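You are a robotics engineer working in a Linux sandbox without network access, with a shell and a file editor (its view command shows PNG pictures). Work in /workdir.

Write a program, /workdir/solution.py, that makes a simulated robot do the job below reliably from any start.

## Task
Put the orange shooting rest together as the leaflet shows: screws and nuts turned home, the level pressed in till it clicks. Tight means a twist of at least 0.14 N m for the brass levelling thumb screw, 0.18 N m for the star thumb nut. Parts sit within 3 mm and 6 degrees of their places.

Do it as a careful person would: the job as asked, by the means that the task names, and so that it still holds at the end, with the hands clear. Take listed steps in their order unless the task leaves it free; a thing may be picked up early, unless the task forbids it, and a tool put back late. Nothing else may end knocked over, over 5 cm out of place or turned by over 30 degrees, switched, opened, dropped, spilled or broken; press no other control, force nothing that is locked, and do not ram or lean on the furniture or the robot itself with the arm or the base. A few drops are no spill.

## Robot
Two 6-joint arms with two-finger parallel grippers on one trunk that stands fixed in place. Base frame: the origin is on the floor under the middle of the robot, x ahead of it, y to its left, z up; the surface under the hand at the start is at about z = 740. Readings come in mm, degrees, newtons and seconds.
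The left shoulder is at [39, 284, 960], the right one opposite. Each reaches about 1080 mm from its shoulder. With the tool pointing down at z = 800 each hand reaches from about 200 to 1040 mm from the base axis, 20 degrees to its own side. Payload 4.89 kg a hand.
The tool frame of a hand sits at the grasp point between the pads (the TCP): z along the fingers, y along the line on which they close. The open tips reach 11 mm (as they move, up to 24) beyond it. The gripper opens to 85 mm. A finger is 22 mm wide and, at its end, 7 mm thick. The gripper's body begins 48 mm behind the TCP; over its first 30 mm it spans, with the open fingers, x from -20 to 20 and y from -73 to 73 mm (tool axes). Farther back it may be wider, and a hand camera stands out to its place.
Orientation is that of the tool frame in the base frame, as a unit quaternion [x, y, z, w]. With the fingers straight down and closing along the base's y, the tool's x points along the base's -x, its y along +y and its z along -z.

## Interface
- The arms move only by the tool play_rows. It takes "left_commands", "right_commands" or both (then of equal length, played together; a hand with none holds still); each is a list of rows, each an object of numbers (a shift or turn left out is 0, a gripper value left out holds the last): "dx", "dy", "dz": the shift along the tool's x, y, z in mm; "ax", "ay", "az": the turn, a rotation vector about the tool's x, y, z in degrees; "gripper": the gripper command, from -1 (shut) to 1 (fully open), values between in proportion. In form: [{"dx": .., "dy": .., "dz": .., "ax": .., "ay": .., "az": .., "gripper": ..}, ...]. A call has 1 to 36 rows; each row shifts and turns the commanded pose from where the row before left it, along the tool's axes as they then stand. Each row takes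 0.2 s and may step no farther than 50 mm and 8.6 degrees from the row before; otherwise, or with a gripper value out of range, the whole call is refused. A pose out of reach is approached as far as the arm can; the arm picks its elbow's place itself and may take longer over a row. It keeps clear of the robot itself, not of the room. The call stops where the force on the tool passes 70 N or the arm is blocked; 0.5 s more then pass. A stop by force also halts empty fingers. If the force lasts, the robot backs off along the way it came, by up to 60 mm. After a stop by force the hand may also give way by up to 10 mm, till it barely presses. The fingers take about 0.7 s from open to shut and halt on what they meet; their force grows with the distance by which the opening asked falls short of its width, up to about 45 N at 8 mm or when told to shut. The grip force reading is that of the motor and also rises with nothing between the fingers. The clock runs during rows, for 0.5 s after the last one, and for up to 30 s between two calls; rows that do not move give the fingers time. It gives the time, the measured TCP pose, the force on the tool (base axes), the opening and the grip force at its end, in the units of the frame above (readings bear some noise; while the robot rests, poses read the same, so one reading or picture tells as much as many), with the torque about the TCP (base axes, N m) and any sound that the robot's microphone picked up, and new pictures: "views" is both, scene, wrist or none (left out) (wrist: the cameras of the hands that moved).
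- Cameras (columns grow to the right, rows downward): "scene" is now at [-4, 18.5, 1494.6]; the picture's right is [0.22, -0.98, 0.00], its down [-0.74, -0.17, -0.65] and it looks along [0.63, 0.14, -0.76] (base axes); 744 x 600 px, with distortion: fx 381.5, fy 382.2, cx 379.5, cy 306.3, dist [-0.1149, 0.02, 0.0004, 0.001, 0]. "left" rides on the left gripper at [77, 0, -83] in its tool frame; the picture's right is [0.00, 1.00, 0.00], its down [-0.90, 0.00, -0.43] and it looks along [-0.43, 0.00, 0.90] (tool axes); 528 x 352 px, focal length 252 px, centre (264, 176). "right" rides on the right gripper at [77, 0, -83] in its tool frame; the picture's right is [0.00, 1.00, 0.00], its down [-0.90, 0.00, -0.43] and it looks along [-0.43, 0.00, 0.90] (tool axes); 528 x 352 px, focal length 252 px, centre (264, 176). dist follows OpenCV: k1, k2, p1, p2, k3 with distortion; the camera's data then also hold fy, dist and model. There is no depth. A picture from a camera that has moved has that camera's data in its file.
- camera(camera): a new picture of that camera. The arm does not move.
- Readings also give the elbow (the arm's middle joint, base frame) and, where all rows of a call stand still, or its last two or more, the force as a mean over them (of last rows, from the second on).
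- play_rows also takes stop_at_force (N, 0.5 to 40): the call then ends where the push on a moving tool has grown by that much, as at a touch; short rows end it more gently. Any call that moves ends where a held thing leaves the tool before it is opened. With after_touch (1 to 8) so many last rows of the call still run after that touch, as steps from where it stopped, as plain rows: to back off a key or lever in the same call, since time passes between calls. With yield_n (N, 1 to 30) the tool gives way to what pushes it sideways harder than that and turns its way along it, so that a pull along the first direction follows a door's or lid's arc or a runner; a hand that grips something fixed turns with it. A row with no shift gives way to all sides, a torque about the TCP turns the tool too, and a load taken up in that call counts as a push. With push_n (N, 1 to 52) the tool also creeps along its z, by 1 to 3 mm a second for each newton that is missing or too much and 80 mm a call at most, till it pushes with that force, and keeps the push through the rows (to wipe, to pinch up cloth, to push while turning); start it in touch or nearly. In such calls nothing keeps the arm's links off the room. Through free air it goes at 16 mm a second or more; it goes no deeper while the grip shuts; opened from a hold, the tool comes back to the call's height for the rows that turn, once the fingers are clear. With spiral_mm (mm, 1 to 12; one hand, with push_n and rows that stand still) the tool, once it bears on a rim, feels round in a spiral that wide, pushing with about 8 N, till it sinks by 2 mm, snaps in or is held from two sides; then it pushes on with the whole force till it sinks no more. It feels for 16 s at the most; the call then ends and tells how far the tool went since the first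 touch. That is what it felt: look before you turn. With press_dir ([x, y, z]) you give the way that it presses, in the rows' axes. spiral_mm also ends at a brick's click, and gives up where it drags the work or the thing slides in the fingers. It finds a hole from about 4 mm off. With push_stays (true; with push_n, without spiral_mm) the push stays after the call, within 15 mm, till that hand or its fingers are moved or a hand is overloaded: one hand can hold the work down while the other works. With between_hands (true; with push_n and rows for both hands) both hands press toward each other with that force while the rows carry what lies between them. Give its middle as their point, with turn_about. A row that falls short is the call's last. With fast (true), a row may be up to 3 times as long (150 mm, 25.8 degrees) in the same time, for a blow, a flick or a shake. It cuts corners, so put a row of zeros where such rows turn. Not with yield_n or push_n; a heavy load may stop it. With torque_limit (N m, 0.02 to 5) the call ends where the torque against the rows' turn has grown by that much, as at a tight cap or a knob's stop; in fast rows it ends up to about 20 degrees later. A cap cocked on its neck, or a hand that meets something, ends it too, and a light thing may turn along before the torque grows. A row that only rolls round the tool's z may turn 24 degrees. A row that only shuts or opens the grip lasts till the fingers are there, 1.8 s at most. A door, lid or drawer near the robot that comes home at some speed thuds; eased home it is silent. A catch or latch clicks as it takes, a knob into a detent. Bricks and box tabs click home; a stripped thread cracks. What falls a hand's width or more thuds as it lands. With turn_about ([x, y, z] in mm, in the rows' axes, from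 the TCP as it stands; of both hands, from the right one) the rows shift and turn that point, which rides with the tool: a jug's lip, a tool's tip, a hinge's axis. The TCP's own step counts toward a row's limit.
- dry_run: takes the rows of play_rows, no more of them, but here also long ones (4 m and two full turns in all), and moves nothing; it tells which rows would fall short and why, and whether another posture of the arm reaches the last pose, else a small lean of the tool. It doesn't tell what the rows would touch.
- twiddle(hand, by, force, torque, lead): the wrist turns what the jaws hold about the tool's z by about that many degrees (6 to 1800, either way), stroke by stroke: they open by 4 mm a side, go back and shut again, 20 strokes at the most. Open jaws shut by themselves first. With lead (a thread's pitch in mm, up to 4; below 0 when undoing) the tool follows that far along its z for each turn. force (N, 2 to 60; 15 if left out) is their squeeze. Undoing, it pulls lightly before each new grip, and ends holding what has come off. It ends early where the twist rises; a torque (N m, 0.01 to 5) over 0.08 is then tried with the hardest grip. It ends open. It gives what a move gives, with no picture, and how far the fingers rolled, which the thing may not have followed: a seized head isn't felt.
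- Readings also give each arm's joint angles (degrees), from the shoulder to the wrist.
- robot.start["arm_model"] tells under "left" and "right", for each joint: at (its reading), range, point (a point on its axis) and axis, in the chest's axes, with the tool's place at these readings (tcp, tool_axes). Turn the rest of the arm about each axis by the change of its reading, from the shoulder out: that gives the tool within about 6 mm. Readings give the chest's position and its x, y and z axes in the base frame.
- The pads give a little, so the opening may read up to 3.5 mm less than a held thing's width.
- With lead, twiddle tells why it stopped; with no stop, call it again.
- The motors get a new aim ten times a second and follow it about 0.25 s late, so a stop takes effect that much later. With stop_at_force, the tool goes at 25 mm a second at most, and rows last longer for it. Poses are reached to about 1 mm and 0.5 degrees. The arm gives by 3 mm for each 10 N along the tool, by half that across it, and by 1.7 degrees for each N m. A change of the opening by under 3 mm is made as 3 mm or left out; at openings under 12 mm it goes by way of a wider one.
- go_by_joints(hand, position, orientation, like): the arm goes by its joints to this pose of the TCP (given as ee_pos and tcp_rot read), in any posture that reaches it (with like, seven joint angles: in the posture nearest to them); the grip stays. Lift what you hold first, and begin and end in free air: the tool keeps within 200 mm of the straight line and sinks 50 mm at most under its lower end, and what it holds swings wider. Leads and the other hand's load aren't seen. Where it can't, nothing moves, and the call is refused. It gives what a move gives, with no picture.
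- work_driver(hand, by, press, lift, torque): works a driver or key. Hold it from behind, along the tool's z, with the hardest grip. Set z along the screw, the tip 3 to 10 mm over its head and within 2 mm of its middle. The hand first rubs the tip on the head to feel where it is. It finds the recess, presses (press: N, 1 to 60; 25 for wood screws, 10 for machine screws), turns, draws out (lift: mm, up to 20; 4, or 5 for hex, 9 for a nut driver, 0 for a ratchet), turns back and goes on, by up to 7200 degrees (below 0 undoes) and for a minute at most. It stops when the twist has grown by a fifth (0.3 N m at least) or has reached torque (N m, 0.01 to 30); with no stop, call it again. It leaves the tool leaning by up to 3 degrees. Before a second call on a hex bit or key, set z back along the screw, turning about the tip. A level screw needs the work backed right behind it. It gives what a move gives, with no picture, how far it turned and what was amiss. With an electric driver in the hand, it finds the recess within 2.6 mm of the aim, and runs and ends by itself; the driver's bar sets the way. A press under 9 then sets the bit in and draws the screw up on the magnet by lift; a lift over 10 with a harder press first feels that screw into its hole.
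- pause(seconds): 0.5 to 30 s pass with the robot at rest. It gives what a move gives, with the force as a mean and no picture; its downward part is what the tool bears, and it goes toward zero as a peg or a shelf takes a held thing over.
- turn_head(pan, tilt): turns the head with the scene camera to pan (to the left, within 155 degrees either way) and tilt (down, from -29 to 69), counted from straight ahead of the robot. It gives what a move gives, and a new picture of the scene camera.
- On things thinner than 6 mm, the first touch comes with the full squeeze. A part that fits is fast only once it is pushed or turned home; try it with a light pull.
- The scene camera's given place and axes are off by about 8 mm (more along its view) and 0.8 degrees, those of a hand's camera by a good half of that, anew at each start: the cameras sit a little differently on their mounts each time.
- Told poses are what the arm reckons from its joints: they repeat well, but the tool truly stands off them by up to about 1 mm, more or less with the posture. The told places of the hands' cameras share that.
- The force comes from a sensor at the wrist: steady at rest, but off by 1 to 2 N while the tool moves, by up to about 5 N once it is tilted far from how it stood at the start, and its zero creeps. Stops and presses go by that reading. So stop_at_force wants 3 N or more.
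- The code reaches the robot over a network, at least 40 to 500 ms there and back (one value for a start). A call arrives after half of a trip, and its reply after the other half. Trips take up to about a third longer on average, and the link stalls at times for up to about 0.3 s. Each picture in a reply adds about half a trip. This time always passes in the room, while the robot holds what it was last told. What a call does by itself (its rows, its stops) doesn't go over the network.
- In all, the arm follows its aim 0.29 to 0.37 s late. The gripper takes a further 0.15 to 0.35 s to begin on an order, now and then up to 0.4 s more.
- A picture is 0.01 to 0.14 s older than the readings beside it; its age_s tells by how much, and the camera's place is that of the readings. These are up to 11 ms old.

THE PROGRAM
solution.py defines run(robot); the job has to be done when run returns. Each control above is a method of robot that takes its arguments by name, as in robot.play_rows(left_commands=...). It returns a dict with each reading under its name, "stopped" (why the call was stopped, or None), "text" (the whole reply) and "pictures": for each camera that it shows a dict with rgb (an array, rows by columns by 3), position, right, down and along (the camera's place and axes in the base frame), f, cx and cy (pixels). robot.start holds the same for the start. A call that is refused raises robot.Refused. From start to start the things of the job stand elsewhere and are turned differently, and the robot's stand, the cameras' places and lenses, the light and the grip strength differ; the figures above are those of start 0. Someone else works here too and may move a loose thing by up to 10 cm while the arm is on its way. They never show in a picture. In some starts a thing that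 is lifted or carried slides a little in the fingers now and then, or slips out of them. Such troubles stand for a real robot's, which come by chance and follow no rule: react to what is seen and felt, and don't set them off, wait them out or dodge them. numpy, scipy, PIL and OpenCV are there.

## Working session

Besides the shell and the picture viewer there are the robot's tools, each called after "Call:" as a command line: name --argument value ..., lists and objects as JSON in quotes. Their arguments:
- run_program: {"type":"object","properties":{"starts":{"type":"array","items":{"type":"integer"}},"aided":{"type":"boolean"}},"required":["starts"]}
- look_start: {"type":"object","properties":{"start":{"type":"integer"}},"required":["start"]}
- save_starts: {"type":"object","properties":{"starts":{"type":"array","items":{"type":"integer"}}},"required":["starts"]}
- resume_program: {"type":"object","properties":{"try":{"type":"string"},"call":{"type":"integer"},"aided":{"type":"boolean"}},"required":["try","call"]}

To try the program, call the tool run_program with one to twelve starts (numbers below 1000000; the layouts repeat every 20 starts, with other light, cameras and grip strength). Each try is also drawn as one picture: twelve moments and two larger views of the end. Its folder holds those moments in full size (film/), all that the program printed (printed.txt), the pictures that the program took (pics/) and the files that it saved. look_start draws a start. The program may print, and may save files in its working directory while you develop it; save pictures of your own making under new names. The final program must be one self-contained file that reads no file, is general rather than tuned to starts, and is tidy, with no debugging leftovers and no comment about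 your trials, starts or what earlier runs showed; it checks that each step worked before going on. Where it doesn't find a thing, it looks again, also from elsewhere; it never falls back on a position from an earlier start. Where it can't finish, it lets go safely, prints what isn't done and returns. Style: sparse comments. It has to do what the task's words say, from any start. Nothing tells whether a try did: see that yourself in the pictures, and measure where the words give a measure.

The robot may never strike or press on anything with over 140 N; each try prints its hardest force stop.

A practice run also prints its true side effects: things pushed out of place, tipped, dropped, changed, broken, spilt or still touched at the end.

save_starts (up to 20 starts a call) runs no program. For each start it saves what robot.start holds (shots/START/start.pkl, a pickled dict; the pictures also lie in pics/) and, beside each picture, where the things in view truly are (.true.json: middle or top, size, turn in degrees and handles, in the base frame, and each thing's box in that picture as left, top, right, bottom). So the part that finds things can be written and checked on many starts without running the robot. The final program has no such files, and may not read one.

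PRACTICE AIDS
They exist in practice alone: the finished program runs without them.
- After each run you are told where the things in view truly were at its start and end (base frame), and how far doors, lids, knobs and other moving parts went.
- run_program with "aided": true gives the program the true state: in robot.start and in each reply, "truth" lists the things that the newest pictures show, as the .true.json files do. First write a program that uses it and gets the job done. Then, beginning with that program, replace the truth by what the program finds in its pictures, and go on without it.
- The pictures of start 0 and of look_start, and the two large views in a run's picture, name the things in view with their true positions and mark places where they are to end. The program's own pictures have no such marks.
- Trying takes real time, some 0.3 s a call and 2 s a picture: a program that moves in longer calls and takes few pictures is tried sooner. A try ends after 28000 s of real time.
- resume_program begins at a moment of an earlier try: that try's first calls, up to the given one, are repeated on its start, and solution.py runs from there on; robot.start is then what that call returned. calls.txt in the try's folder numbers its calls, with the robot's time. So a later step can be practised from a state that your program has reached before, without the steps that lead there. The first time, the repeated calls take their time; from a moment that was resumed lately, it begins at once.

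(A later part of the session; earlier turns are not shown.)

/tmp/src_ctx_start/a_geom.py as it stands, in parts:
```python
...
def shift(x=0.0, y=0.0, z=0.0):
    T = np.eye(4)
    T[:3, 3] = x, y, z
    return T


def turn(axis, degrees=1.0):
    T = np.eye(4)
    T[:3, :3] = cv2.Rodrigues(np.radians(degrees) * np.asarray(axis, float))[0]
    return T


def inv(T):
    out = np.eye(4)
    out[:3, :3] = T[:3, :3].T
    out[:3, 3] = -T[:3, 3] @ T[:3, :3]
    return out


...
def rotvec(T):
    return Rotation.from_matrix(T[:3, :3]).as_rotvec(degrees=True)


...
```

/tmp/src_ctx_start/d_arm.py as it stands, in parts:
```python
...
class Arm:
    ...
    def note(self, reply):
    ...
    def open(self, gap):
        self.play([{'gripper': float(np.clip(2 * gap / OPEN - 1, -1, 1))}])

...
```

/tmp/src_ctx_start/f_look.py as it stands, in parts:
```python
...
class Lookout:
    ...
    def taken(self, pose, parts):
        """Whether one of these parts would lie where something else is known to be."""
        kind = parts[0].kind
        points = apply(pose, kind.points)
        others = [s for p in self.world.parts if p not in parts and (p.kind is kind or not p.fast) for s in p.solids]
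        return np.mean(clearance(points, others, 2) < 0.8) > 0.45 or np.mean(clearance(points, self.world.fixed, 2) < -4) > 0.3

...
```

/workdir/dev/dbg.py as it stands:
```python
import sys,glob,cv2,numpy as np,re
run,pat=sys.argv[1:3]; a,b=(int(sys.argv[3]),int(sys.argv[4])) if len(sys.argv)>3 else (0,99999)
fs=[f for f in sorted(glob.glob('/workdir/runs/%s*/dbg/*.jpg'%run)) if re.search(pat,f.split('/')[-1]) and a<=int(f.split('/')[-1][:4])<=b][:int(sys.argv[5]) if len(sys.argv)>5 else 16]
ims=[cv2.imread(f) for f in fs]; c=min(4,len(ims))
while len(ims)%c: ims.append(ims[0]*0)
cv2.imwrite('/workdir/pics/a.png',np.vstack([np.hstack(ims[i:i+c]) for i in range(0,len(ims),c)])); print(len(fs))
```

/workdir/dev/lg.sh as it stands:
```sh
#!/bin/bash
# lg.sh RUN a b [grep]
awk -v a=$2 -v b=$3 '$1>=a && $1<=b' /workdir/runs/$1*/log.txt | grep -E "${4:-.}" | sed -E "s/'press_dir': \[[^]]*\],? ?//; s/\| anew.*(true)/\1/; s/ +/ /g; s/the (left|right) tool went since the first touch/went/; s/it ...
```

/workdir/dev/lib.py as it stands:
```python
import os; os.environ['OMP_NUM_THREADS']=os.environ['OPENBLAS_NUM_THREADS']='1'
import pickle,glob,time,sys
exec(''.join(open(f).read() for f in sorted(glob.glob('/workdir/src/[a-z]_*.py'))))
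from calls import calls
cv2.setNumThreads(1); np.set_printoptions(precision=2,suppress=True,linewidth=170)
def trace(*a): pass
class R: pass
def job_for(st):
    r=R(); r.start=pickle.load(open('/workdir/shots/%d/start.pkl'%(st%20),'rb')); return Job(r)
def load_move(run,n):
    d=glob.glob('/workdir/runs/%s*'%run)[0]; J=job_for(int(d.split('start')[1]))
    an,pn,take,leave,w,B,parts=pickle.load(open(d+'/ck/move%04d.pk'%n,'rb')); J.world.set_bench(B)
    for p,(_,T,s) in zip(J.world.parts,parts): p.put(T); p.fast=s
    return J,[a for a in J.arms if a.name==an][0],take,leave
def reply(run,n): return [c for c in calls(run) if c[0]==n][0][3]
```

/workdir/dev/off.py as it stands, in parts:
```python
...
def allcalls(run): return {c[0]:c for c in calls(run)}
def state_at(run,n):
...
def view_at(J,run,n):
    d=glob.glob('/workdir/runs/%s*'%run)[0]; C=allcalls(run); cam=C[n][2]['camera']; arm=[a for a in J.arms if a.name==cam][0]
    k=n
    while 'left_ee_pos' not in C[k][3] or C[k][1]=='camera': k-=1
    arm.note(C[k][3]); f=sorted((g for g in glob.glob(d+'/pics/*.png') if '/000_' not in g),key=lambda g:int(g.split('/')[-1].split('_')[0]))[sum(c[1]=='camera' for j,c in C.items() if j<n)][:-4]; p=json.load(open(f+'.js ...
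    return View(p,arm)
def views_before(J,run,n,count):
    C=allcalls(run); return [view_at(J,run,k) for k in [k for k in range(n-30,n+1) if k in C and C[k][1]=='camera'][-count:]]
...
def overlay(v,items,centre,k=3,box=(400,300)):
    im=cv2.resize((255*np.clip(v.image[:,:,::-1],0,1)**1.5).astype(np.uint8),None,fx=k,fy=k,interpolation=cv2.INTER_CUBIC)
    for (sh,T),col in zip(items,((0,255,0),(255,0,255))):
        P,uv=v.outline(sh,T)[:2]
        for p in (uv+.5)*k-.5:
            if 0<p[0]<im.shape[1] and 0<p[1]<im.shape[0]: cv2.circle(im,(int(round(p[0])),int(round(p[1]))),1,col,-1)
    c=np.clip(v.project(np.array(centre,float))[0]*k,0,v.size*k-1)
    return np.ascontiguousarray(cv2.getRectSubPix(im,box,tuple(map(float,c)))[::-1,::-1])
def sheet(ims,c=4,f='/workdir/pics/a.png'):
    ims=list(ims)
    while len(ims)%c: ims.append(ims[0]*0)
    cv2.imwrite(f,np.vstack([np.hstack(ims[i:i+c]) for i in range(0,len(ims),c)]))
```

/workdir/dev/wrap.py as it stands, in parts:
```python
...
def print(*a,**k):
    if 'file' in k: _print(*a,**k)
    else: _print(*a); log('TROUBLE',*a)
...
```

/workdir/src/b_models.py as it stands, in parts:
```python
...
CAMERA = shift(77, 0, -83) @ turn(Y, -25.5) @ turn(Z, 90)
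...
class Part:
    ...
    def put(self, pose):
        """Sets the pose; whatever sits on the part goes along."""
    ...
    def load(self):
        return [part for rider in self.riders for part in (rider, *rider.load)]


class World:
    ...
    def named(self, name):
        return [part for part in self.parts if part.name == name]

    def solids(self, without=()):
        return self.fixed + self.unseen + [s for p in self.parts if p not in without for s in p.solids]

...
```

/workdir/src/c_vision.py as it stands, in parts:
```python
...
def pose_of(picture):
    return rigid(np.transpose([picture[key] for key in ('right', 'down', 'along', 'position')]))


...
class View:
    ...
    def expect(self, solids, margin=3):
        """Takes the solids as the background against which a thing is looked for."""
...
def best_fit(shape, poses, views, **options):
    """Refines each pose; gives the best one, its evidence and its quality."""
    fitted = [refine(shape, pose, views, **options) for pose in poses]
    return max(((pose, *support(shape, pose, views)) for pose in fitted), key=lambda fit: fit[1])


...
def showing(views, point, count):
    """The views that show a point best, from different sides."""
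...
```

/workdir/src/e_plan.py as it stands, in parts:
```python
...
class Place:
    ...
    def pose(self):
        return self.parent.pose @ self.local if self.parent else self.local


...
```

View /workdir/pics/a.png

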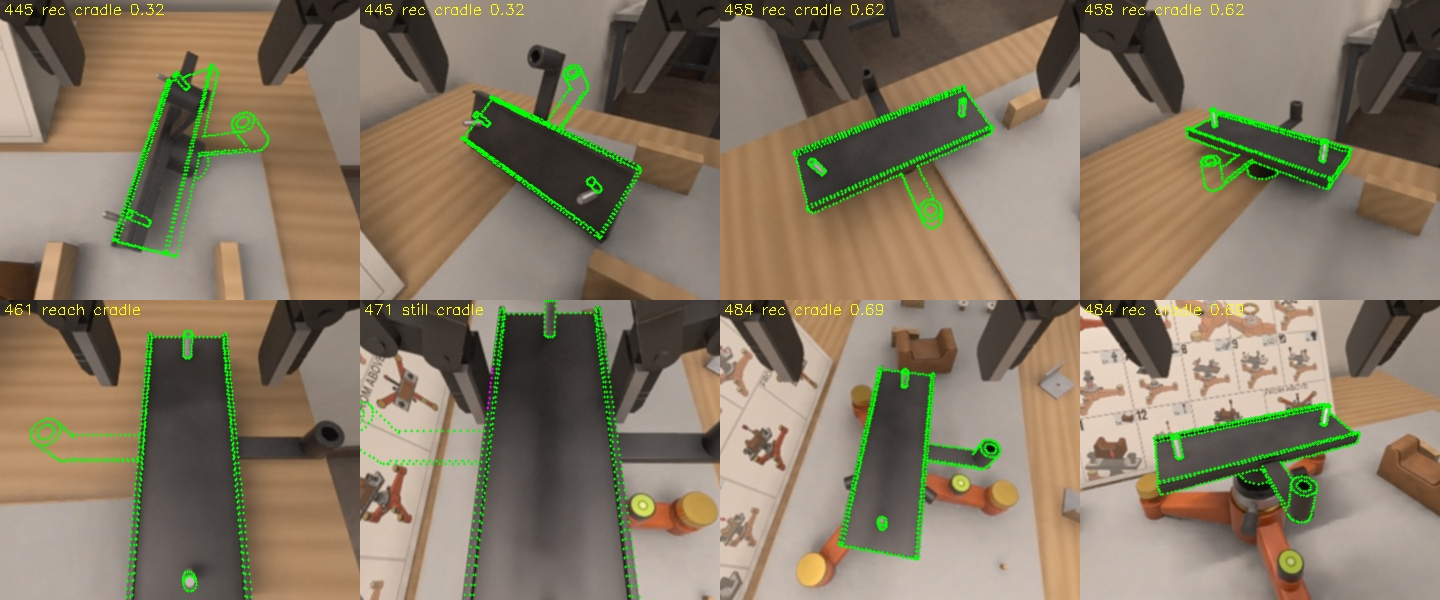

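```bash
cd /workdir/dev && cat > t1.py <<'E'
from off import *
run='027_start112'
J=state_at(run,484); W=J.world; cr=W.named('cradle')[0]
V=views_before(J,run,458,2)
for v in V: v.expect(W.solids([cr]))
print(inv(W.bench)@cr.pose)
for T in (cr.pose,cr.pose@turn(Z,180)):
    print(best_fit(cr.kind.shape,[T],V)[1:])
V=views_before(J,run,484,2)
for v in V: v.expect(W.solids([cr]))
T,e,q=best_fit(cr.kind.shape,[W.bench@shift(0.8,.4,88)@turn(Z,-179)],V); print(e,q)
cr.put(T)
C=allcalls(run); wide=[view_at(J,run,k) for k in range(485,521) if k in C and C[k][1]=='camera']
print(len(wide))
wide=wide[3:]
vs=showing([v.expect(W.solids([cr])) for v in wide],cr.centre,3); print(len(vs))
print(best_fit(cr.kind.shape,[T],vs,spread=(2,2,1,1,1,2))[1:], J.lookout.taken(T,[cr]))
sheet([overlay(v,[(cr.kind.shape,T)],cr.centre,2) for v in vs])
E
python t1.py; W=150 ./lg.sh 027_start112 484 526
```

```text
[[   0.05   -1.      0.    153.99]
 [   1.      0.05    0.01 -405.76]
 [  -0.01    0.      1.    -11.97]
 [   0.      0.      0.      1.  ]]
(np.float64(2520.6404879538377), np.float64(0.6246548119037759))
(np.float64(3011.2875569947832), np.float64(0.8031726706290938))
2687.9093468185124 0.6951635094274381
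17
0
484 1550 study cradle kept 2044 0.55 [ 1. 0.4 88. ] tilt 1 yaw 1 | anew 2683 0.69 [ 0.8 0.4 88. ] tilt 0 yaw -179 
484 1550 guide [ 0.1 -0.5 -0.2] [ 0. 0. -0.2] 
484 1550 SEATED cradle [ 0.8 0.4 88. ] tilt 0 yaw -179 misfit 9.0 179.7 [ 0.3 0.7 -0.3] 
490 1564 guide [-0.7 0.9 0. ] [ 0. -0. 0.1] q 0.69
520 1620 missing cradle
525 1643 study cradle kept -1057 -0.29 [-467.3 576.9 -5.3] tilt 16 yaw 179 | anew 377 0.13 [-468.9 586.4 -33.8] tilt 10 yaw 180 Traceback (most recent call last):
  File "/workdir/dev/t1.py", line 17, in <module>
    print(best_fit(cr.kind.shape,[T],vs,spread=(2,2,1,1,1,2))[1:], J.lookout.taken(T,[cr]))
          ~~~~~~~~^^^^^^^^^^^^^^^^^^^^^^^^^^^^^^^^^^^^^^^^^^^
  File "<string>", line 869, in best_fit
  File "<string>", line 806, in refine
ValueError: not enough values to unpack (expected 4, got 0)
```

```bash
cd /workdir/dev && cat > t2.py <<'E'
from off import *
for run in ('028_start106','027_start101','027_start110'):
    C=allcalls(run); J=job_for(int(run[-3:])); d=glob.glob('/workdir/runs/%s*'%run)[0]
    cams=[k for k,c in C.items() if c[1]=='camera']
    if run[:3]=='028': print(C[cams[0]][3].keys(), C[cams[0]][3]['text'][:600])
    fs=sorted((g for g in glob.glob(d+'/pics/*.json') if '/000_' not in g and 'true' not in g),key=lambda g:int(g.split('/')[-1].split('_')[0]))
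    for arm in J.arms:
        D=[]
        for n,f in zip(cams,fs):
            if C[n][2]['camera']!=arm.name: continue
            k=n
            while C[k][1]=='camera': k-=1
            arm.note(C[k][3]); told=pose_of(json.load(open(f))); E=arm.pose@CAMERA
            D.append(np.r_[told[:3,3]-E[:3,3],rotvec(inv(E)@told),rotvec(told@inv(E)),arm.pose[:3,3]])
        D=np.array(D); print(run,arm.name,len(D),'mean',D.mean(0)[:9],'\n    std',D.std(0)[:9])
        if run[-3:]=='101' and arm.name=='left': print(D[:60:2,[0,1,2,3,4,5,9,10,11]])
E
python t2.py
```

```text
dict_keys(['stopped', 'text', 'taken', 'truth']) taken
028_start106 left 12 mean [-0.35 -0.14  0.89  0.02 -0.    0.09  0.04  0.03 -0.09] 
    std [0.3  0.24 0.22 0.05 0.09 0.08 0.09 0.06 0.07]
028_start106 right 66 mean [-0.9   0.56  0.37  0.01 -0.01  0.1   0.05  0.   -0.1 ] 
    std [0.25 0.22 0.22 0.06 0.06 0.06 0.06 0.04 0.06]
027_start101 left 81 mean [-0.97  0.28  0.31  0.03  0.02 -0.05 -0.    0.03  0.05] 
    std [0.37 0.47 0.34 0.07 0.07 0.08 0.08 0.07 0.07]
[[ -1.16   0.94  -0.04  -0.    -0.16  -0.03 561.4   23.3  982.  ]
 [ -0.93   0.89   0.35   0.12   0.07  -0.08 577.9   61.8  910.5 ]
 [ -0.78  -0.05   0.19   0.04   0.05  -0.01 564.9   -9.7  910.9 ]
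 [ -1.06   0.3    0.29   0.     0.04  -0.14 558.6   21.2  981.8 ]
 [ -1.28  -0.84   0.73  -0.03   0.2    0.03 420.3  372.7  981.  ]
 [ -1.35   0.91   0.42  -0.06   0.02  -0.16 619.5  159.   980.6 ]
 [ -0.74   0.03   0.88   0.12  -0.07  -0.12 472.7  203.7  831.8 ]
 [ -0.44  -0.33   0.35   0.09  -0.01  -0.09 438.1  171.4  814.5 ]
 [ -0.7    0.31  -0.09   0.01   0.03  -0.09 399.   141.   808.9 ]
 [ -0.34   0.87   0.48   0.08   0.02  -0.07 683.4  109.   857.3 ]
 [ -1.12   0.32  -0.03   0.01   0.08  -0.07 733.7  179.5  886.  ]
 [ -1.44   0.12   0.55   0.05   0.02  -0.06 725.5  182.6  893.3 ]
 [ -1.15   0.17   0.35  -0.03   0.06  -0.16 687.4  128.   864.8 ]
 [ -1.1    0.79  -0.32   0.01   0.07  -0.13 681.9  135.7  851.7 ]
 [ -0.11   0.11   0.29   0.09   0.12  -0.01 420.8  394.7  816.3 ]
 [ -0.02   0.57   0.57   0.15   0.03  -0.   424.2  335.8  817.1 ]
 [ -1.11   0.28   0.42   0.08   0.05   0.04 518.6   14.3  848.5 ]
 [ -1.06   0.66   0.46   0.15   0.03  -0.16 420.9  193.4  811.4 ]
 [ -1.57   0.56   0.36  -0.03   0.06  -0.07 420.4  204.8  817.  ]
 [ -1.17   0.9    0.34  -0.06  -0.02  -0.   566.1    8.3  851.9 ]
 [ -0.86  -1.09   0.53   0.03   0.1   -0.06 588.2  251.7  824.2 ]
 [ -1.54   0.59   0.58   0.02  -0.     0.04 581.2  235.8  825.2 ]
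 [ -1.21   0.5    0.18   0.01  -0.    -0.11 642.2   14.3  873.9 ]
 [ -1.15   0.85   0.01  -0.03   0.13  -0.03 592.   362.4  855.8 ]
 [ -0.5    0.26   0.8    0.04  -0.01   0.17 585.8  367.2  828.6 ]
 [ -0.98   0.59   0.4    0.04   0.03   0.06 628.3   19.6  908.1 ]
 [ -1.37  -0.81   0.77  -0.05   0.04  -0.04 704.3  247.2  890.7 ]
 [ -1.37   0.23   0.35  -0.06  -0.01  -0.06 699.8  240.5  897.6 ]
 [ -1.27   0.32   0.42  -0.     0.08  -0.02 631.6   20.4  910.3 ]
 [ -1.09   0.26   0.49   0.17  -0.14  -0.07 642.7   87.9  940.7 ]]
027_start101 right 90 mean [-0.41  0.78  0.35  0.03  0.04 -0.04 -0.01  0.03  0.06] 
    std [0.25 0.3  0.21 0.07 0.08 0.08 0.07 0.07 0.09]
027_start110 left 110 mean [ 0.38 -0.27  0.76 -0.01  0.01 -0.03 -0.02 -0.02  0.03] 
    std [0.19 0.22 0.22 0.06 0.06 0.05 0.06 0.05 0.06]
027_start110 right 78 mean [ 0.23 -0.8   0.22 -0.02 -0.01 -0.03 -0.02 -0.03  0.02] 
    std [0.2  0.18 0.21 0.06 0.06 0.05 0.06 0.06 0.05]
```

```bash
cd /workdir && cat runs/02[67]*/log.txt | grep -E ' study ' | python3 -c "
import sys,re,collections
D=collections.defaultdict(list)
for l in sys.stdin:
    m=re.search(r'study (\w+) kept (-?\d+) (-?[\d.]+).*anew (-?\d+) (-?[\d.]+)',l)
    k,e,q,e2,q2=m.groups(); e,q=max((int(e),float(q)),(int(e2),float(q2)))
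    if q>0.15: D[k].append((e,q))
for k,v in D.items(): print(k,len(v),sorted(v)[:14])
"; W=200 dev/lg.sh 027_start106 0 9999 'nut|TROUBLE|missing' | head -50
```

```text
screw 157 [(314, 0.52), (338, 0.43), (346, 0.46), (346, 0.58), (348, 0.55), (351, 0.53), (351, 0.58), (353, 0.67), (359, 0.54), (361, 0.51), (362, 0.57), (363, 0.69), (364, 0.54), (365, 0.55)]
level 37 [(248, 0.51), (250, 0.55), (253, 0.66), (254, 0.53), (302, 0.59), (305, 0.62), (305, 0.62), (310, 0.77), (356, 0.73), (365, 0.71), (366, 0.69), (368, 0.7), (379, 0.73), (381, 0.74)]
ring 33 [(551, 0.62), (553, 0.62), (620, 0.69), (628, 0.69), (637, 0.66), (639, 0.68), (646, 0.67), (648, 0.69), (654, 0.72), (658, 0.71), (660, 0.69), (662, 0.72), (667, 0.7), (672, 0.69)]
wheel 33 [(724, 0.5), (736, 0.49), (843, 0.54), (846, 0.53), (914, 0.58), (917, 0.6), (940, 0.6), (952, 0.61), (958, 0.6), (958, 0.6), (960, 0.63), (966, 0.65), (968, 0.64), (971, 0.6)]
column 40 [(442, 0.43), (466, 0.56), (476, 0.44), (496, 0.43), (544, 0.48), (568, 0.54), (575, 0.59), (593, 0.69), (594, 0.64), (607, 0.65), (613, 0.66), (615, 0.68), (618, 0.67), (618, 0.69)]
cradle 47 [(417, 0.19), (475, 0.26), (583, 0.18), (656, 0.3), (698, 0.32), (780, 0.19), (788, 0.16), (832, 0.27), (836, 0.18), (989, 0.3), (1682, 0.46), (1854, 0.54), (1861, 0.3), (1991, 0.57)]
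jaw 70 [(245, 0.25), (266, 0.3), (384, 0.4), (448, 0.45), (451, 0.58), (464, 0.45), (476, 0.44), (490, 0.48), (499, 0.46), (504, 0.47), (506, 0.53), (508, 0.46), (511, 0.44), (515, 0.44)]
washer 70 [(114, 0.64), (134, 0.53), (147, 0.56), (151, 0.65), (153, 0.55), (153, 0.56), (154, 0.58), (159, 0.56), (160, 0.56), (161, 0.57), (161, 0.62), (164, 0.62), (167, 0.59), (168, 0.67)]
nut 83 [(12, 0.18), (29, 0.35), (32, 0.52), (33, 0.36), (42, 0.28), (42, 0.28), (46, 0.28), (53, 0.31), (160, 0.33), (204, 0.28), (218, 0.42), (239, 0.46), (258, 0.47), (260, 0.49)]
bag 33 [(1570, 0.57), (1593, 0.61), (1607, 0.62), (1679, 0.59), (1697, 0.56), (1706, 0.58), (1732, 0.62), (1733, 0.62), (1757, 0.63), (1758, 0.56), (1761, 0.57), (1776, 0.6), (1778, 0.62), (1853, 0.62)]
pin 33 [(224, 0.47), (254, 0.55), (263, 0.57), (270, 0.6), (271, 0.63), (273, 0.63), (274, 0.6), (276, 0.59), (276, 0.6), (285, 0.6), (290, 0.63), (293, 0.66), (300, 0.64), (305, 0.61)]
46 79 missing screw screw screw level ring wheel column cradle jaw jaw washer washer nut nut bag pin
477 1435 TROUBLE A setback: the washer cannot be put there as it is held.
485 1458 TROUBLE Could not set a part down, because the washer did not go in.
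485 1458 TROUBLE Could not set a part down, because the washer cannot be put there as it is held.
525 1532 missing bag
545 1574 TROUBLE A setback: the washer cannot be put there as it is held.
553 1597 TROUBLE Could not set a part down, because the washer did not go in.
553 1597 TROUBLE Could not set a part down, because the washer cannot be put there as it is held.
593 1671 missing
625 1735 study nut kept 408 0.64 [-113.7 -182.1 -0.4] tilt 1 yaw -24 | anew 415 0.65 [-113.3 -181.7 -0.3] tilt 1 yaw -23 
625 1735 MOVE nut left w 28 lean 0 tilt 1>0 from [-113.7 -182.1 -0.4] tilt 1 yaw -24 to [ -1.9 69.3 132. ] tilt 0 yaw -89 
629 1750 reach nut q 0.65 [ 0.4 -0.3 -0.4] 
641 1772 still nut q 0.45 [-0.1 -0.6 -0.1] [ 0.2 -0.3 -0.1] 
666 2001 study nut kept 128 0.23 [ -2.9 69. 133.8] tilt 0 yaw -91 | anew 278 0.51 [ 0.6 68.1 132.2] tilt 0 yaw -42 
666 2001 SEATED nut [ 0.6 68.1 132.2] tilt 0 yaw -42 misfit 1.6 25.0 [-0.1 1.2 -0.9] 
671 2014 study nut kept 414 0.65 [-223.3 -355.9 2.3] tilt 91 yaw 66 | anew 416 0.65 [-223.3 -355.9 2.1] tilt 91 yaw 65 
671 2014 MOVE nut right w 14 lean 90 tilt 25>0 from [-223.3 -355.9 2.3] tilt 91 yaw 66 to [-104.7 -315.3 14.4] tilt 90 yaw -135 
674 2025 reach nut q 0.65 [ 0.1 -0.2 -0.4] 
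679 2034 TROUBLE A setback: the fingers met something on the way to the nut.
716 2101 missing
720 2108 study nut kept 425 0.66 [-223.6 -355.4 2.6] tilt 91 yaw 66 | anew 425 0.66 [-223.6 -355.4 2.6] tilt 91 yaw 66 
720 2108 MOVE nut right w 14 lean 90 tilt 25>0 from [-223.6 -355.4 2.6] tilt 91 yaw 66 to [-141.6 -300. 14.4] tilt 90 yaw -135 
723 2122 reach nut q 0.61 [ 0.1 -0.7 -0.7] 
726 2130 TROUBLE A setback: the fingers met something on the way to the nut.
763 2198 missing nut
768 2213 study nut kept -123 -0.25 [-14.2 25.4 137.7] tilt 70 yaw -169 | anew 0 0.00 [26.6 41.7 87.2] tilt 28 yaw -101 
778 2230 study nut kept -64 -0.39 [ 1.6 -48.9 104. ] tilt 100 yaw -110 | anew 42 0.28 [-24.5 -71.5 113.2] tilt 90 yaw 89 
780 2235 study nut kept -64 -0.39 [ 1.6 -48.9 104. ] tilt 100 yaw -110 | anew 42 0.28 [-24.5 -71.5 113.2] tilt 90 yaw 89 
784 2241 study nut kept -7 -0.02 [-12.1 -6.9 111. ] tilt 162 yaw 172 | anew 29 0.35 [-2.9 15.7 55.5] tilt 18 yaw -69 
786 2243 study nut kept -21 -0.05 [-12.4 -7.2 111.6] tilt 162 yaw 172 | anew 53 0.31 [-2.3 16.2 59.8] tilt 22 yaw -60 
819 2296 study nut kept 415 0.63 [-410.7 -78. 21.4] tilt 180 yaw 136 | anew 424 0.64 [-410.7 -78.4 21.4] tilt 178 yaw 135 
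819 2296 MOVE nut right w 14 lean 135 tilt 45>45 from [-410.7 -77.9 21. ] tilt 180 yaw 136 to [-135.3 -264.7 14.4] tilt 90 yaw -135 
822 2307 reach nut q 0.70 [-0.5 0.4 -0.2] 
833 2331 still nut q 0.64 [-0.2 -0.3 -0.2] [ 0. -0.2 0.2] 
842 2346 study nut kept 466 0.61 [-135.2 -262.8 13.9] tilt 90 yaw 45 | anew 467 0.61 [-135.2 -262.9 13.6] tilt 89 yaw 72 
842 2346 MOVE nut right w 28 lean 45 tilt 45>45 from [-135.2 -262.8 14.4] tilt 90 yaw 45 to [-120. -280. -0.] tilt 0 yaw -0 
845 2352 reach nut q 0.69 [ 0.6 -0.1 -0.7] 
855 2374 still nut q 0.29 [0.2 0.1 0.2] [-0. 0.7 0. ] 
855 2374 SLID? nut q 0.70 [-1.4 -0. -1.4] [-0.3 -1. 0.2] 
858 2377 still nut q 0.71 [-0.3 0.1 -0.2] [-0. 0. 0.] 
867 2391 study nut kept 331 0.55 [-120.4 -279.8 -0.3] tilt 1 yaw 70 | anew 357 0.58 [-120.3 -279.3 -0.3] tilt 2 yaw -4 
867 2391 MOVE nut right w 28 lean 0 tilt 2>1 from [-120.3 -279.3 -0.3] tilt 2 yaw -4 to [ 1.6 -67. 132.1] tilt 1 yaw 92 
870 2397 reach nut q 0.67 [ 0.5 0.2 -0.3] 
881 2417 still nut q 0.38 [-0.3 0.5 -0.2] [-0.3 -0.1 0.1] 
907 2647 study nut kept 89 0.15 [ -1.1 -68.2 133.1] tilt 0 yaw 92 | anew 271 0.50 [ -3.6 -66.3 132.3] tilt 1 yaw -8 
907 2647 SEATED nut [ -3.6 -66.3 132.3] tilt 1 yaw -8 misfit 1.0 23.4 [-0.4 0.6 0.2] 
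```

```bash
cd /workdir && W=220 dev/lg.sh 027_start106 671 680; W=220 dev/lg.sh 027_start106 720 727; python dev/dbg.py '027*start106' 'nut' 670 730 16; cat src/e_plan.py
```

```text
671 2014 study nut kept 414 0.65 [-223.3 -355.9 2.3] tilt 91 yaw 66 | anew 416 0.65 [-223.3 -355.9 2.1] tilt 91 yaw 65 
671 2014 MOVE nut right w 14 lean 90 tilt 25>0 from [-223.3 -355.9 2.3] tilt 91 yaw 66 to [-104.7 -315.3 14.4] tilt 90 yaw -135 
674 2025 reach nut q 0.65 [ 0.1 -0.2 -0.4] 
678 2033 . play r 21 {'stop_at_force': 4.0} [ 397.1 -270.9 778.8] F [ 0.5 -1. 1.1] gap 27.0 STOP19 touch
679 2034 TROUBLE A setback: the fingers met something on the way to the nut.
720 2108 study nut kept 425 0.66 [-223.6 -355.4 2.6] tilt 91 yaw 66 | anew 425 0.66 [-223.6 -355.4 2.6] tilt 91 yaw 66 
720 2108 MOVE nut right w 14 lean 90 tilt 25>0 from [-223.6 -355.4 2.6] tilt 91 yaw 66 to [-141.6 -300. 14.4] tilt 90 yaw -135 
723 2122 reach nut q 0.61 [ 0.1 -0.7 -0.7] 
725 2128 . play r 21 {'stop_at_force': 4.0} [ 396.8 -271.2 777.6] F [-0.2 1.1 0. ] gap 27.7 STOP20 touch
726 2130 TROUBLE A setback: the fingers met something on the way to the nut.
6


# ---------------------------------------------------------------- planning the grips

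BACK = 45.0
BLOCKED = 25.0


class Place:
    """Where a part can be put, counted from the part it goes on, if any.

    It enters the place `depth` above it and is let go up to `drop` above it.
    A part that has to be turned there must be held along its axis.
    """

    def __init__(self, local, parent=None, depth=0.0, drop=0.0, price=0.0, turned=False):
        self.local, self.parent, self.depth, self.drop, self.price, self.turned = local, parent, depth, drop, price, turned

    @property
    def pose(self):
        return self.parent.pose @ self.local if self.parent else self.local


def lift_height(part, pose, world, room):
    """How far the part has to rise from a pose to have this much room all round."""
    solids, points = world.solids([part]), apply(pose, part.kind.points)
    heights = np.arange(0, 130, 4.0)
    clear = clearance(points + heights[:, None, None] * Z, solids, room + 1).min(1) >= room
    return heights[np.argmax(clear)] if clear.any() else 60.0


def ways_in(tools, rise):
    """The poses that the tool passes on its way in and out."""
    return [tools, tools @ shift(z=-18), tools @ shift(z=-BACK), shift(z=rise / 2) @ tools, shift(z=rise) @ tools]


def hand_room(arm, tools, grip, rise, turned, solids):
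    passed = ways_in(tools, rise) + [tools @ turn(Z, a) for a in range(20, 360, 20) if turned]
    return np.min([arm.room(tools, grip.width, solids, 6)] + [arm.room(T, grip.opening, solids, 6) for T in passed], 0)


def times_failed(arm, tools):
    """How often the arm has had trouble at about each of these poses."""
    return sum((np.sum(tools[..., :3, :3] * failed[:3, :3], (-2, -1)) > 2.85)
               & (norm(tools[..., :3, 3] - failed[:3, 3]) < 25) for failed in arm.failures)


def grip_costs(arm, part, place, world, grips):
    """For each grip of the part at this place, its cost and the tool pose that goes with it."""
    pose = shift(z=place.drop) @ place.pose
    rise = lift_height(part, pose, world, 8)
    fast = world.solids([p for p in world.parts if p is part or not p.fast])
    loose = [s for p in world.parts if p is not part and not p.fast for s in p.solids]
    tools = pose @ part.kind.spins[:, None] @ np.array([g.pose for g in grips])
    tilt = angle(tools[..., :3, 2], -Z)
    costs = np.where((tilt < 67) & [g.axial or not place.turned for g in grips],
                     [g.cost for g in grips] + (tilt / 40) ** 2 + 6 * tools[..., 2, 1] ** 2, np.inf)
    costs += max(0, -arm.side * pose[1, 3] - 60) / 60
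    costs += 6 * times_failed(arm, tools)
    live = np.isfinite(costs)
    margin = np.min([arm.inverse(poses)[1] for poses in ways_in(tools[live], rise)], 0)
    roll = abs(arm.inverse(tools[live])[0][:, 5])
    costs[live] += np.where(margin > 0, np.maximum(0, 1 - margin / 15) ** 2 * 3 + (roll / 170) ** 2, np.inf)
    best, chosen = np.full(len(grips), np.inf), tools[0].copy()
    widths = np.array([g.width for g in grips])
    while True:
        spin, least = costs.argmin(0), costs.min(0)
        pending = least < best - 0.3
        if not pending.any():
            return best, chosen
        for width in set(widths[pending]):
            g = np.nonzero(pending & (widths == width))[0]
            trial, grip, cost = tools[spin[g], g], grips[g[0]], least[g]
            cost[arm.room(trial, width, fast, 2) < 0.7] = np.inf
            for solids, needed, price in ((fast, 0.7, np.inf), (loose, 2, BLOCKED)):
                live = np.isfinite(cost)
                if live.any():
                    room = hand_room(arm, trial[live], grip, rise, place.turned, solids)
                    cost[live] += np.where(room < needed, price, np.maximum(0, 4 - room) / 4)
            better = cost < best[g]
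            best[g[better]], chosen[g[better]] = cost[better], trial[better]
            costs[spin[g], g] = np.inf


def free_spots(part, world, wishes):
    """Clear places on the table or board, the nearest one to each wish."""
    spots = apply(world.bench, np.mgrid[-380:101:20, -420:421:20, :1].reshape(3, -1).T)
    spots = spots[spots[:, 0] > 420]
    spots[:, 2] = world.floor(spots)
    ring = level(circle(part.kind.shape.radius + 14, sides=8), 0)
    even = np.ptp(world.floor(spots[:, None] + ring), axis=1) < 1
    things = world.solids([part])[3:]
    room = np.min([clearance(spots + (0, 0, z), things, 200) for z in (5, 18, 30, 50)], 0) - part.kind.shape.radius
    works = apply(world.base.pose, [(*foot, 0) for foot in FEET] + [(0, 0, 0)])
    room = np.minimum(room, norm((spots[:, None] - works)[..., :2]).min(1) - 85 - part.kind.shape.radius)
    cramped = np.where(even, 5 * np.maximum(0, 50 - room) + 100 * np.maximum(0, 12 - room), np.inf)
    return spots[sorted({np.argmin(cramped + norm((spots - wish)[:, :2])) for wish in wishes})]


def headings(kind, attitude, spot, price=0.0, span=360):
    """Places on a spot with the part in this attitude, turned to all sides."""
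    return [Place(kind.resting(turn(Z, yaw) @ attitude, spot), price=price) for yaw in range(0, span, 45)]


def stopovers(part, world, toward):
    """Places where the part can be set down for a new grip, or to be out of the way."""
    kind, places = part.kind, []
    others = [s for p in world.parts if p is not part and not p.fast for s in p.solids]
    for *point, depth in STANDS.get(part.name, []):
        place = Place(shift(*point), world.holders, depth)
        if clearance(apply(shift(z=6) @ place.pose, kind.points), others, 5).min() > 2:
            places.append(place)
    middle = np.array([min(world.bench[0, 3] - 230, 520), 0, 0])
    spots = free_spots(part, world, [part.centre, middle, (middle + toward) / 2])
    for spot, tilt in itertools.product(spots, LAYS.get(part.name, [])):
        span = 360 if tilt else 360 // len(kind.symmetry)
        places += headings(kind, turn(Y, tilt), spot, 4 if tilt else 2, span)
    return places + headings(kind, part.pose, spots[0], 12)


class Reach:
    """How well each arm, with each grip, can get at a part in a place."""

    def __init__(self, arms, part, place, world, grips=None):
        self.arms, self.part, self.place, self.grips = arms, part, place, grips or part.kind.grips
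        self.costs, self.tools = map(np.array, zip(*[grip_costs(arm, part, place, world, self.grips) for arm in arms]))

    def hop(self, other):
        return (self.costs + other.costs).min() + other.place.price + 5


class Move:
    """Taking a part in one place and putting it in another, with one grip."""

    def __init__(self, start, end, total=0.0):
        if not np.isfinite(start.hop(end) + total):
            raise NoGrip('there is no way to grip the %s' % start.part.name)
        a, g = np.unravel_index(np.argmin(start.costs + end.costs), end.costs.shape)
        self.arm, self.part, self.grip, self.place, self.total = start.arms[a], start.part, start.grips[g], end.place, total
        self.take, self.leave = start.tools[a, g], end.tools[a, g]


def plan(arms, part, goals, world):
    """The next move toward one of the goals."""
    grips = part.kind.grips
    start = Reach(arms, part, Place(part.pose), world, grips)
    if not np.isfinite(start.costs).any():
        grips = part.kind.cramped_grips
        start = Reach(arms, part, Place(part.pose), world, grips)
    ends = [Reach(arms, part, goal, world, grips) for goal in goals]
    if not any(np.isfinite(end.costs).any() for end in ends):
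        raise Trouble('there is no room for the %s where it has to go' % part.name)
    ways, stops = [(start.hop(end), end) for end in ends], []
    if min(way[0] for way in ways) > 14 and np.isfinite(start.costs).any() and len(goals) == 1:
        for place in stopovers(part, world, goals[0].pose[:3, 3]):
            if place.price and min(way[0] for way in ways) < 22:
                break
            stops.append(Reach(arms, part, place, world, grips))
            ways.append((start.hop(stops[-1]) + stops[-1].hop(ends[0]), stops[-1]))
        ways += [(start.hop(a) + a.hop(b) + b.hop(ends[0]), a) for a, b in itertools.permutations(stops, 2)]
    total, end = min(ways, key=lambda way: way[0])
    if np.isinf(total) and np.isfinite(start.costs).any():
        return plan_tumble(arms, part, world, [g for g, cost in zip(grips, start.costs.min(0)) if np.isfinite(cost)])
    return Move(start, end, total)


def plan_tumble(arms, part, world, grips):
    """A move that sets the part down as nearly upright as one grip allows, for it to tip over from there."""
    start = Reach(arms, part, Place(part.pose), world, grips)
    spot = free_spots(part, world, [part.centre])[0]
    for tilt in range(15, int(angle(part.pose[:3, 2], Z)) - 20, 15):
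        places = [place for axis in (X, -X, Y, -Y) for place in headings(part.kind, turn(axis, tilt), spot)]
        end = min((Reach(arms, part, place, world, grips) for place in places), key=start.hop)
        if np.isfinite(start.hop(end)):
            return Move(start, end, 100)
    raise NoGrip('there is no way to stand the %s up' % part.name)


def fingertip_poses(part, leans):
    """Poses of the shut hand with its tips on the middle of the part's top."""
    points = apply(part.pose, part.kind.points)
    away = norm((points - part.centre)[:, :2])
    top = np.r_[part.centre[:2], points[away < away.min() + 8, 2].max()]
    tools = np.array([turn(Z, yaw) @ turn(Y, lean) @ DOWN @ turn(Z, roll)
                      for lean in leans for yaw in range(0, 360, 15) for roll in range(0, 360 if lean else 1, 90)])
    corners = carried(tools, Shape(hand_model(0)[0]).corners)
    lowest = corners[..., 2:] < corners[..., 2:].min(1, keepdims=True) + 0.1
    tools[:, :3, 3] = top - (corners * lowest).sum(1) / lowest.sum(1)
    return tools


def first_clear(arms, tools, shifts, solids):
    """The first of the poses that an arm can hold, with shut fingers, at each of the shifts; or None."""
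    found = []
    for arm in arms:
        good = (np.min([arm.inverse(shift(*s) @ tools)[1] for s in shifts], 0) > 3) & (times_failed(arm, tools) == 0)
        for s in shifts:
            if good.any():
                good[good] = arm.room(shift(*s) @ tools[good], 0, solids, 3) > 1
        found += [(i + norm(arm.base - tools[i, :3, 3]) / 5, arm, tools[i]) for i in np.nonzero(good)[0][:1]]
    return min(found, key=lambda f: f[0])[1:] if found else None


def plan_drag(arms, part, world):
    """An arm, the pose of its finger tips on the part, and a way along which to drag the part into the open."""
    solids, points = world.solids([part]), apply(shift(z=1.5) @ part.pose, part.kind.points)
    points = points[clearance(points, solids, 1) > 0]
    ways = np.vstack([level(circle(length, sides=24), 0) for length in (25, 60, 100)])
    openness = np.min([clearance(part.centre + ways + z * Z, solids[3:], 80) for z in (3, 30, 60, 100)], 0)
    tools = np.array([shift(*-back * unit(T[:2, 2] + T[:2, 0] / 100)) @ T
                      for T in fingertip_poses(part, (0, 15, 30, 45, 57)) for back in (0, 7)])
    hand, needs = hand_points(0)
    tools = tools[(clearance(carried(shift(z=3) @ tools, hand), part.solids, 6) - needs).min(1) > 0]
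    tools = tools[np.any([arm.room(tools, 0, solids, 3) > 1 for arm in arms], 0)]
    possible = []
    for way in ways[np.argsort(norm(ways) / 4 - openness)]:
        steps = np.linspace(0, 1, int(norm(way) / 6))[:, None] * way
        if len(tools) and clearance(points + steps[:, None], solids, 1).min() > -1:
            if choice := first_clear(arms, tools, [way, *steps[::2], 14 * Z, way + 14 * Z], solids):
                possible.append((*choice, way))
                end = Place(world.lowered(part.kind, shift(*way) @ part.pose))
                if Reach(arms, part, end, world).costs.min() < BLOCKED:
                    return possible[-1]
    if not possible:
        raise Trouble('the %s can be neither gripped nor dragged' % part.name)
    return possible[0]
```

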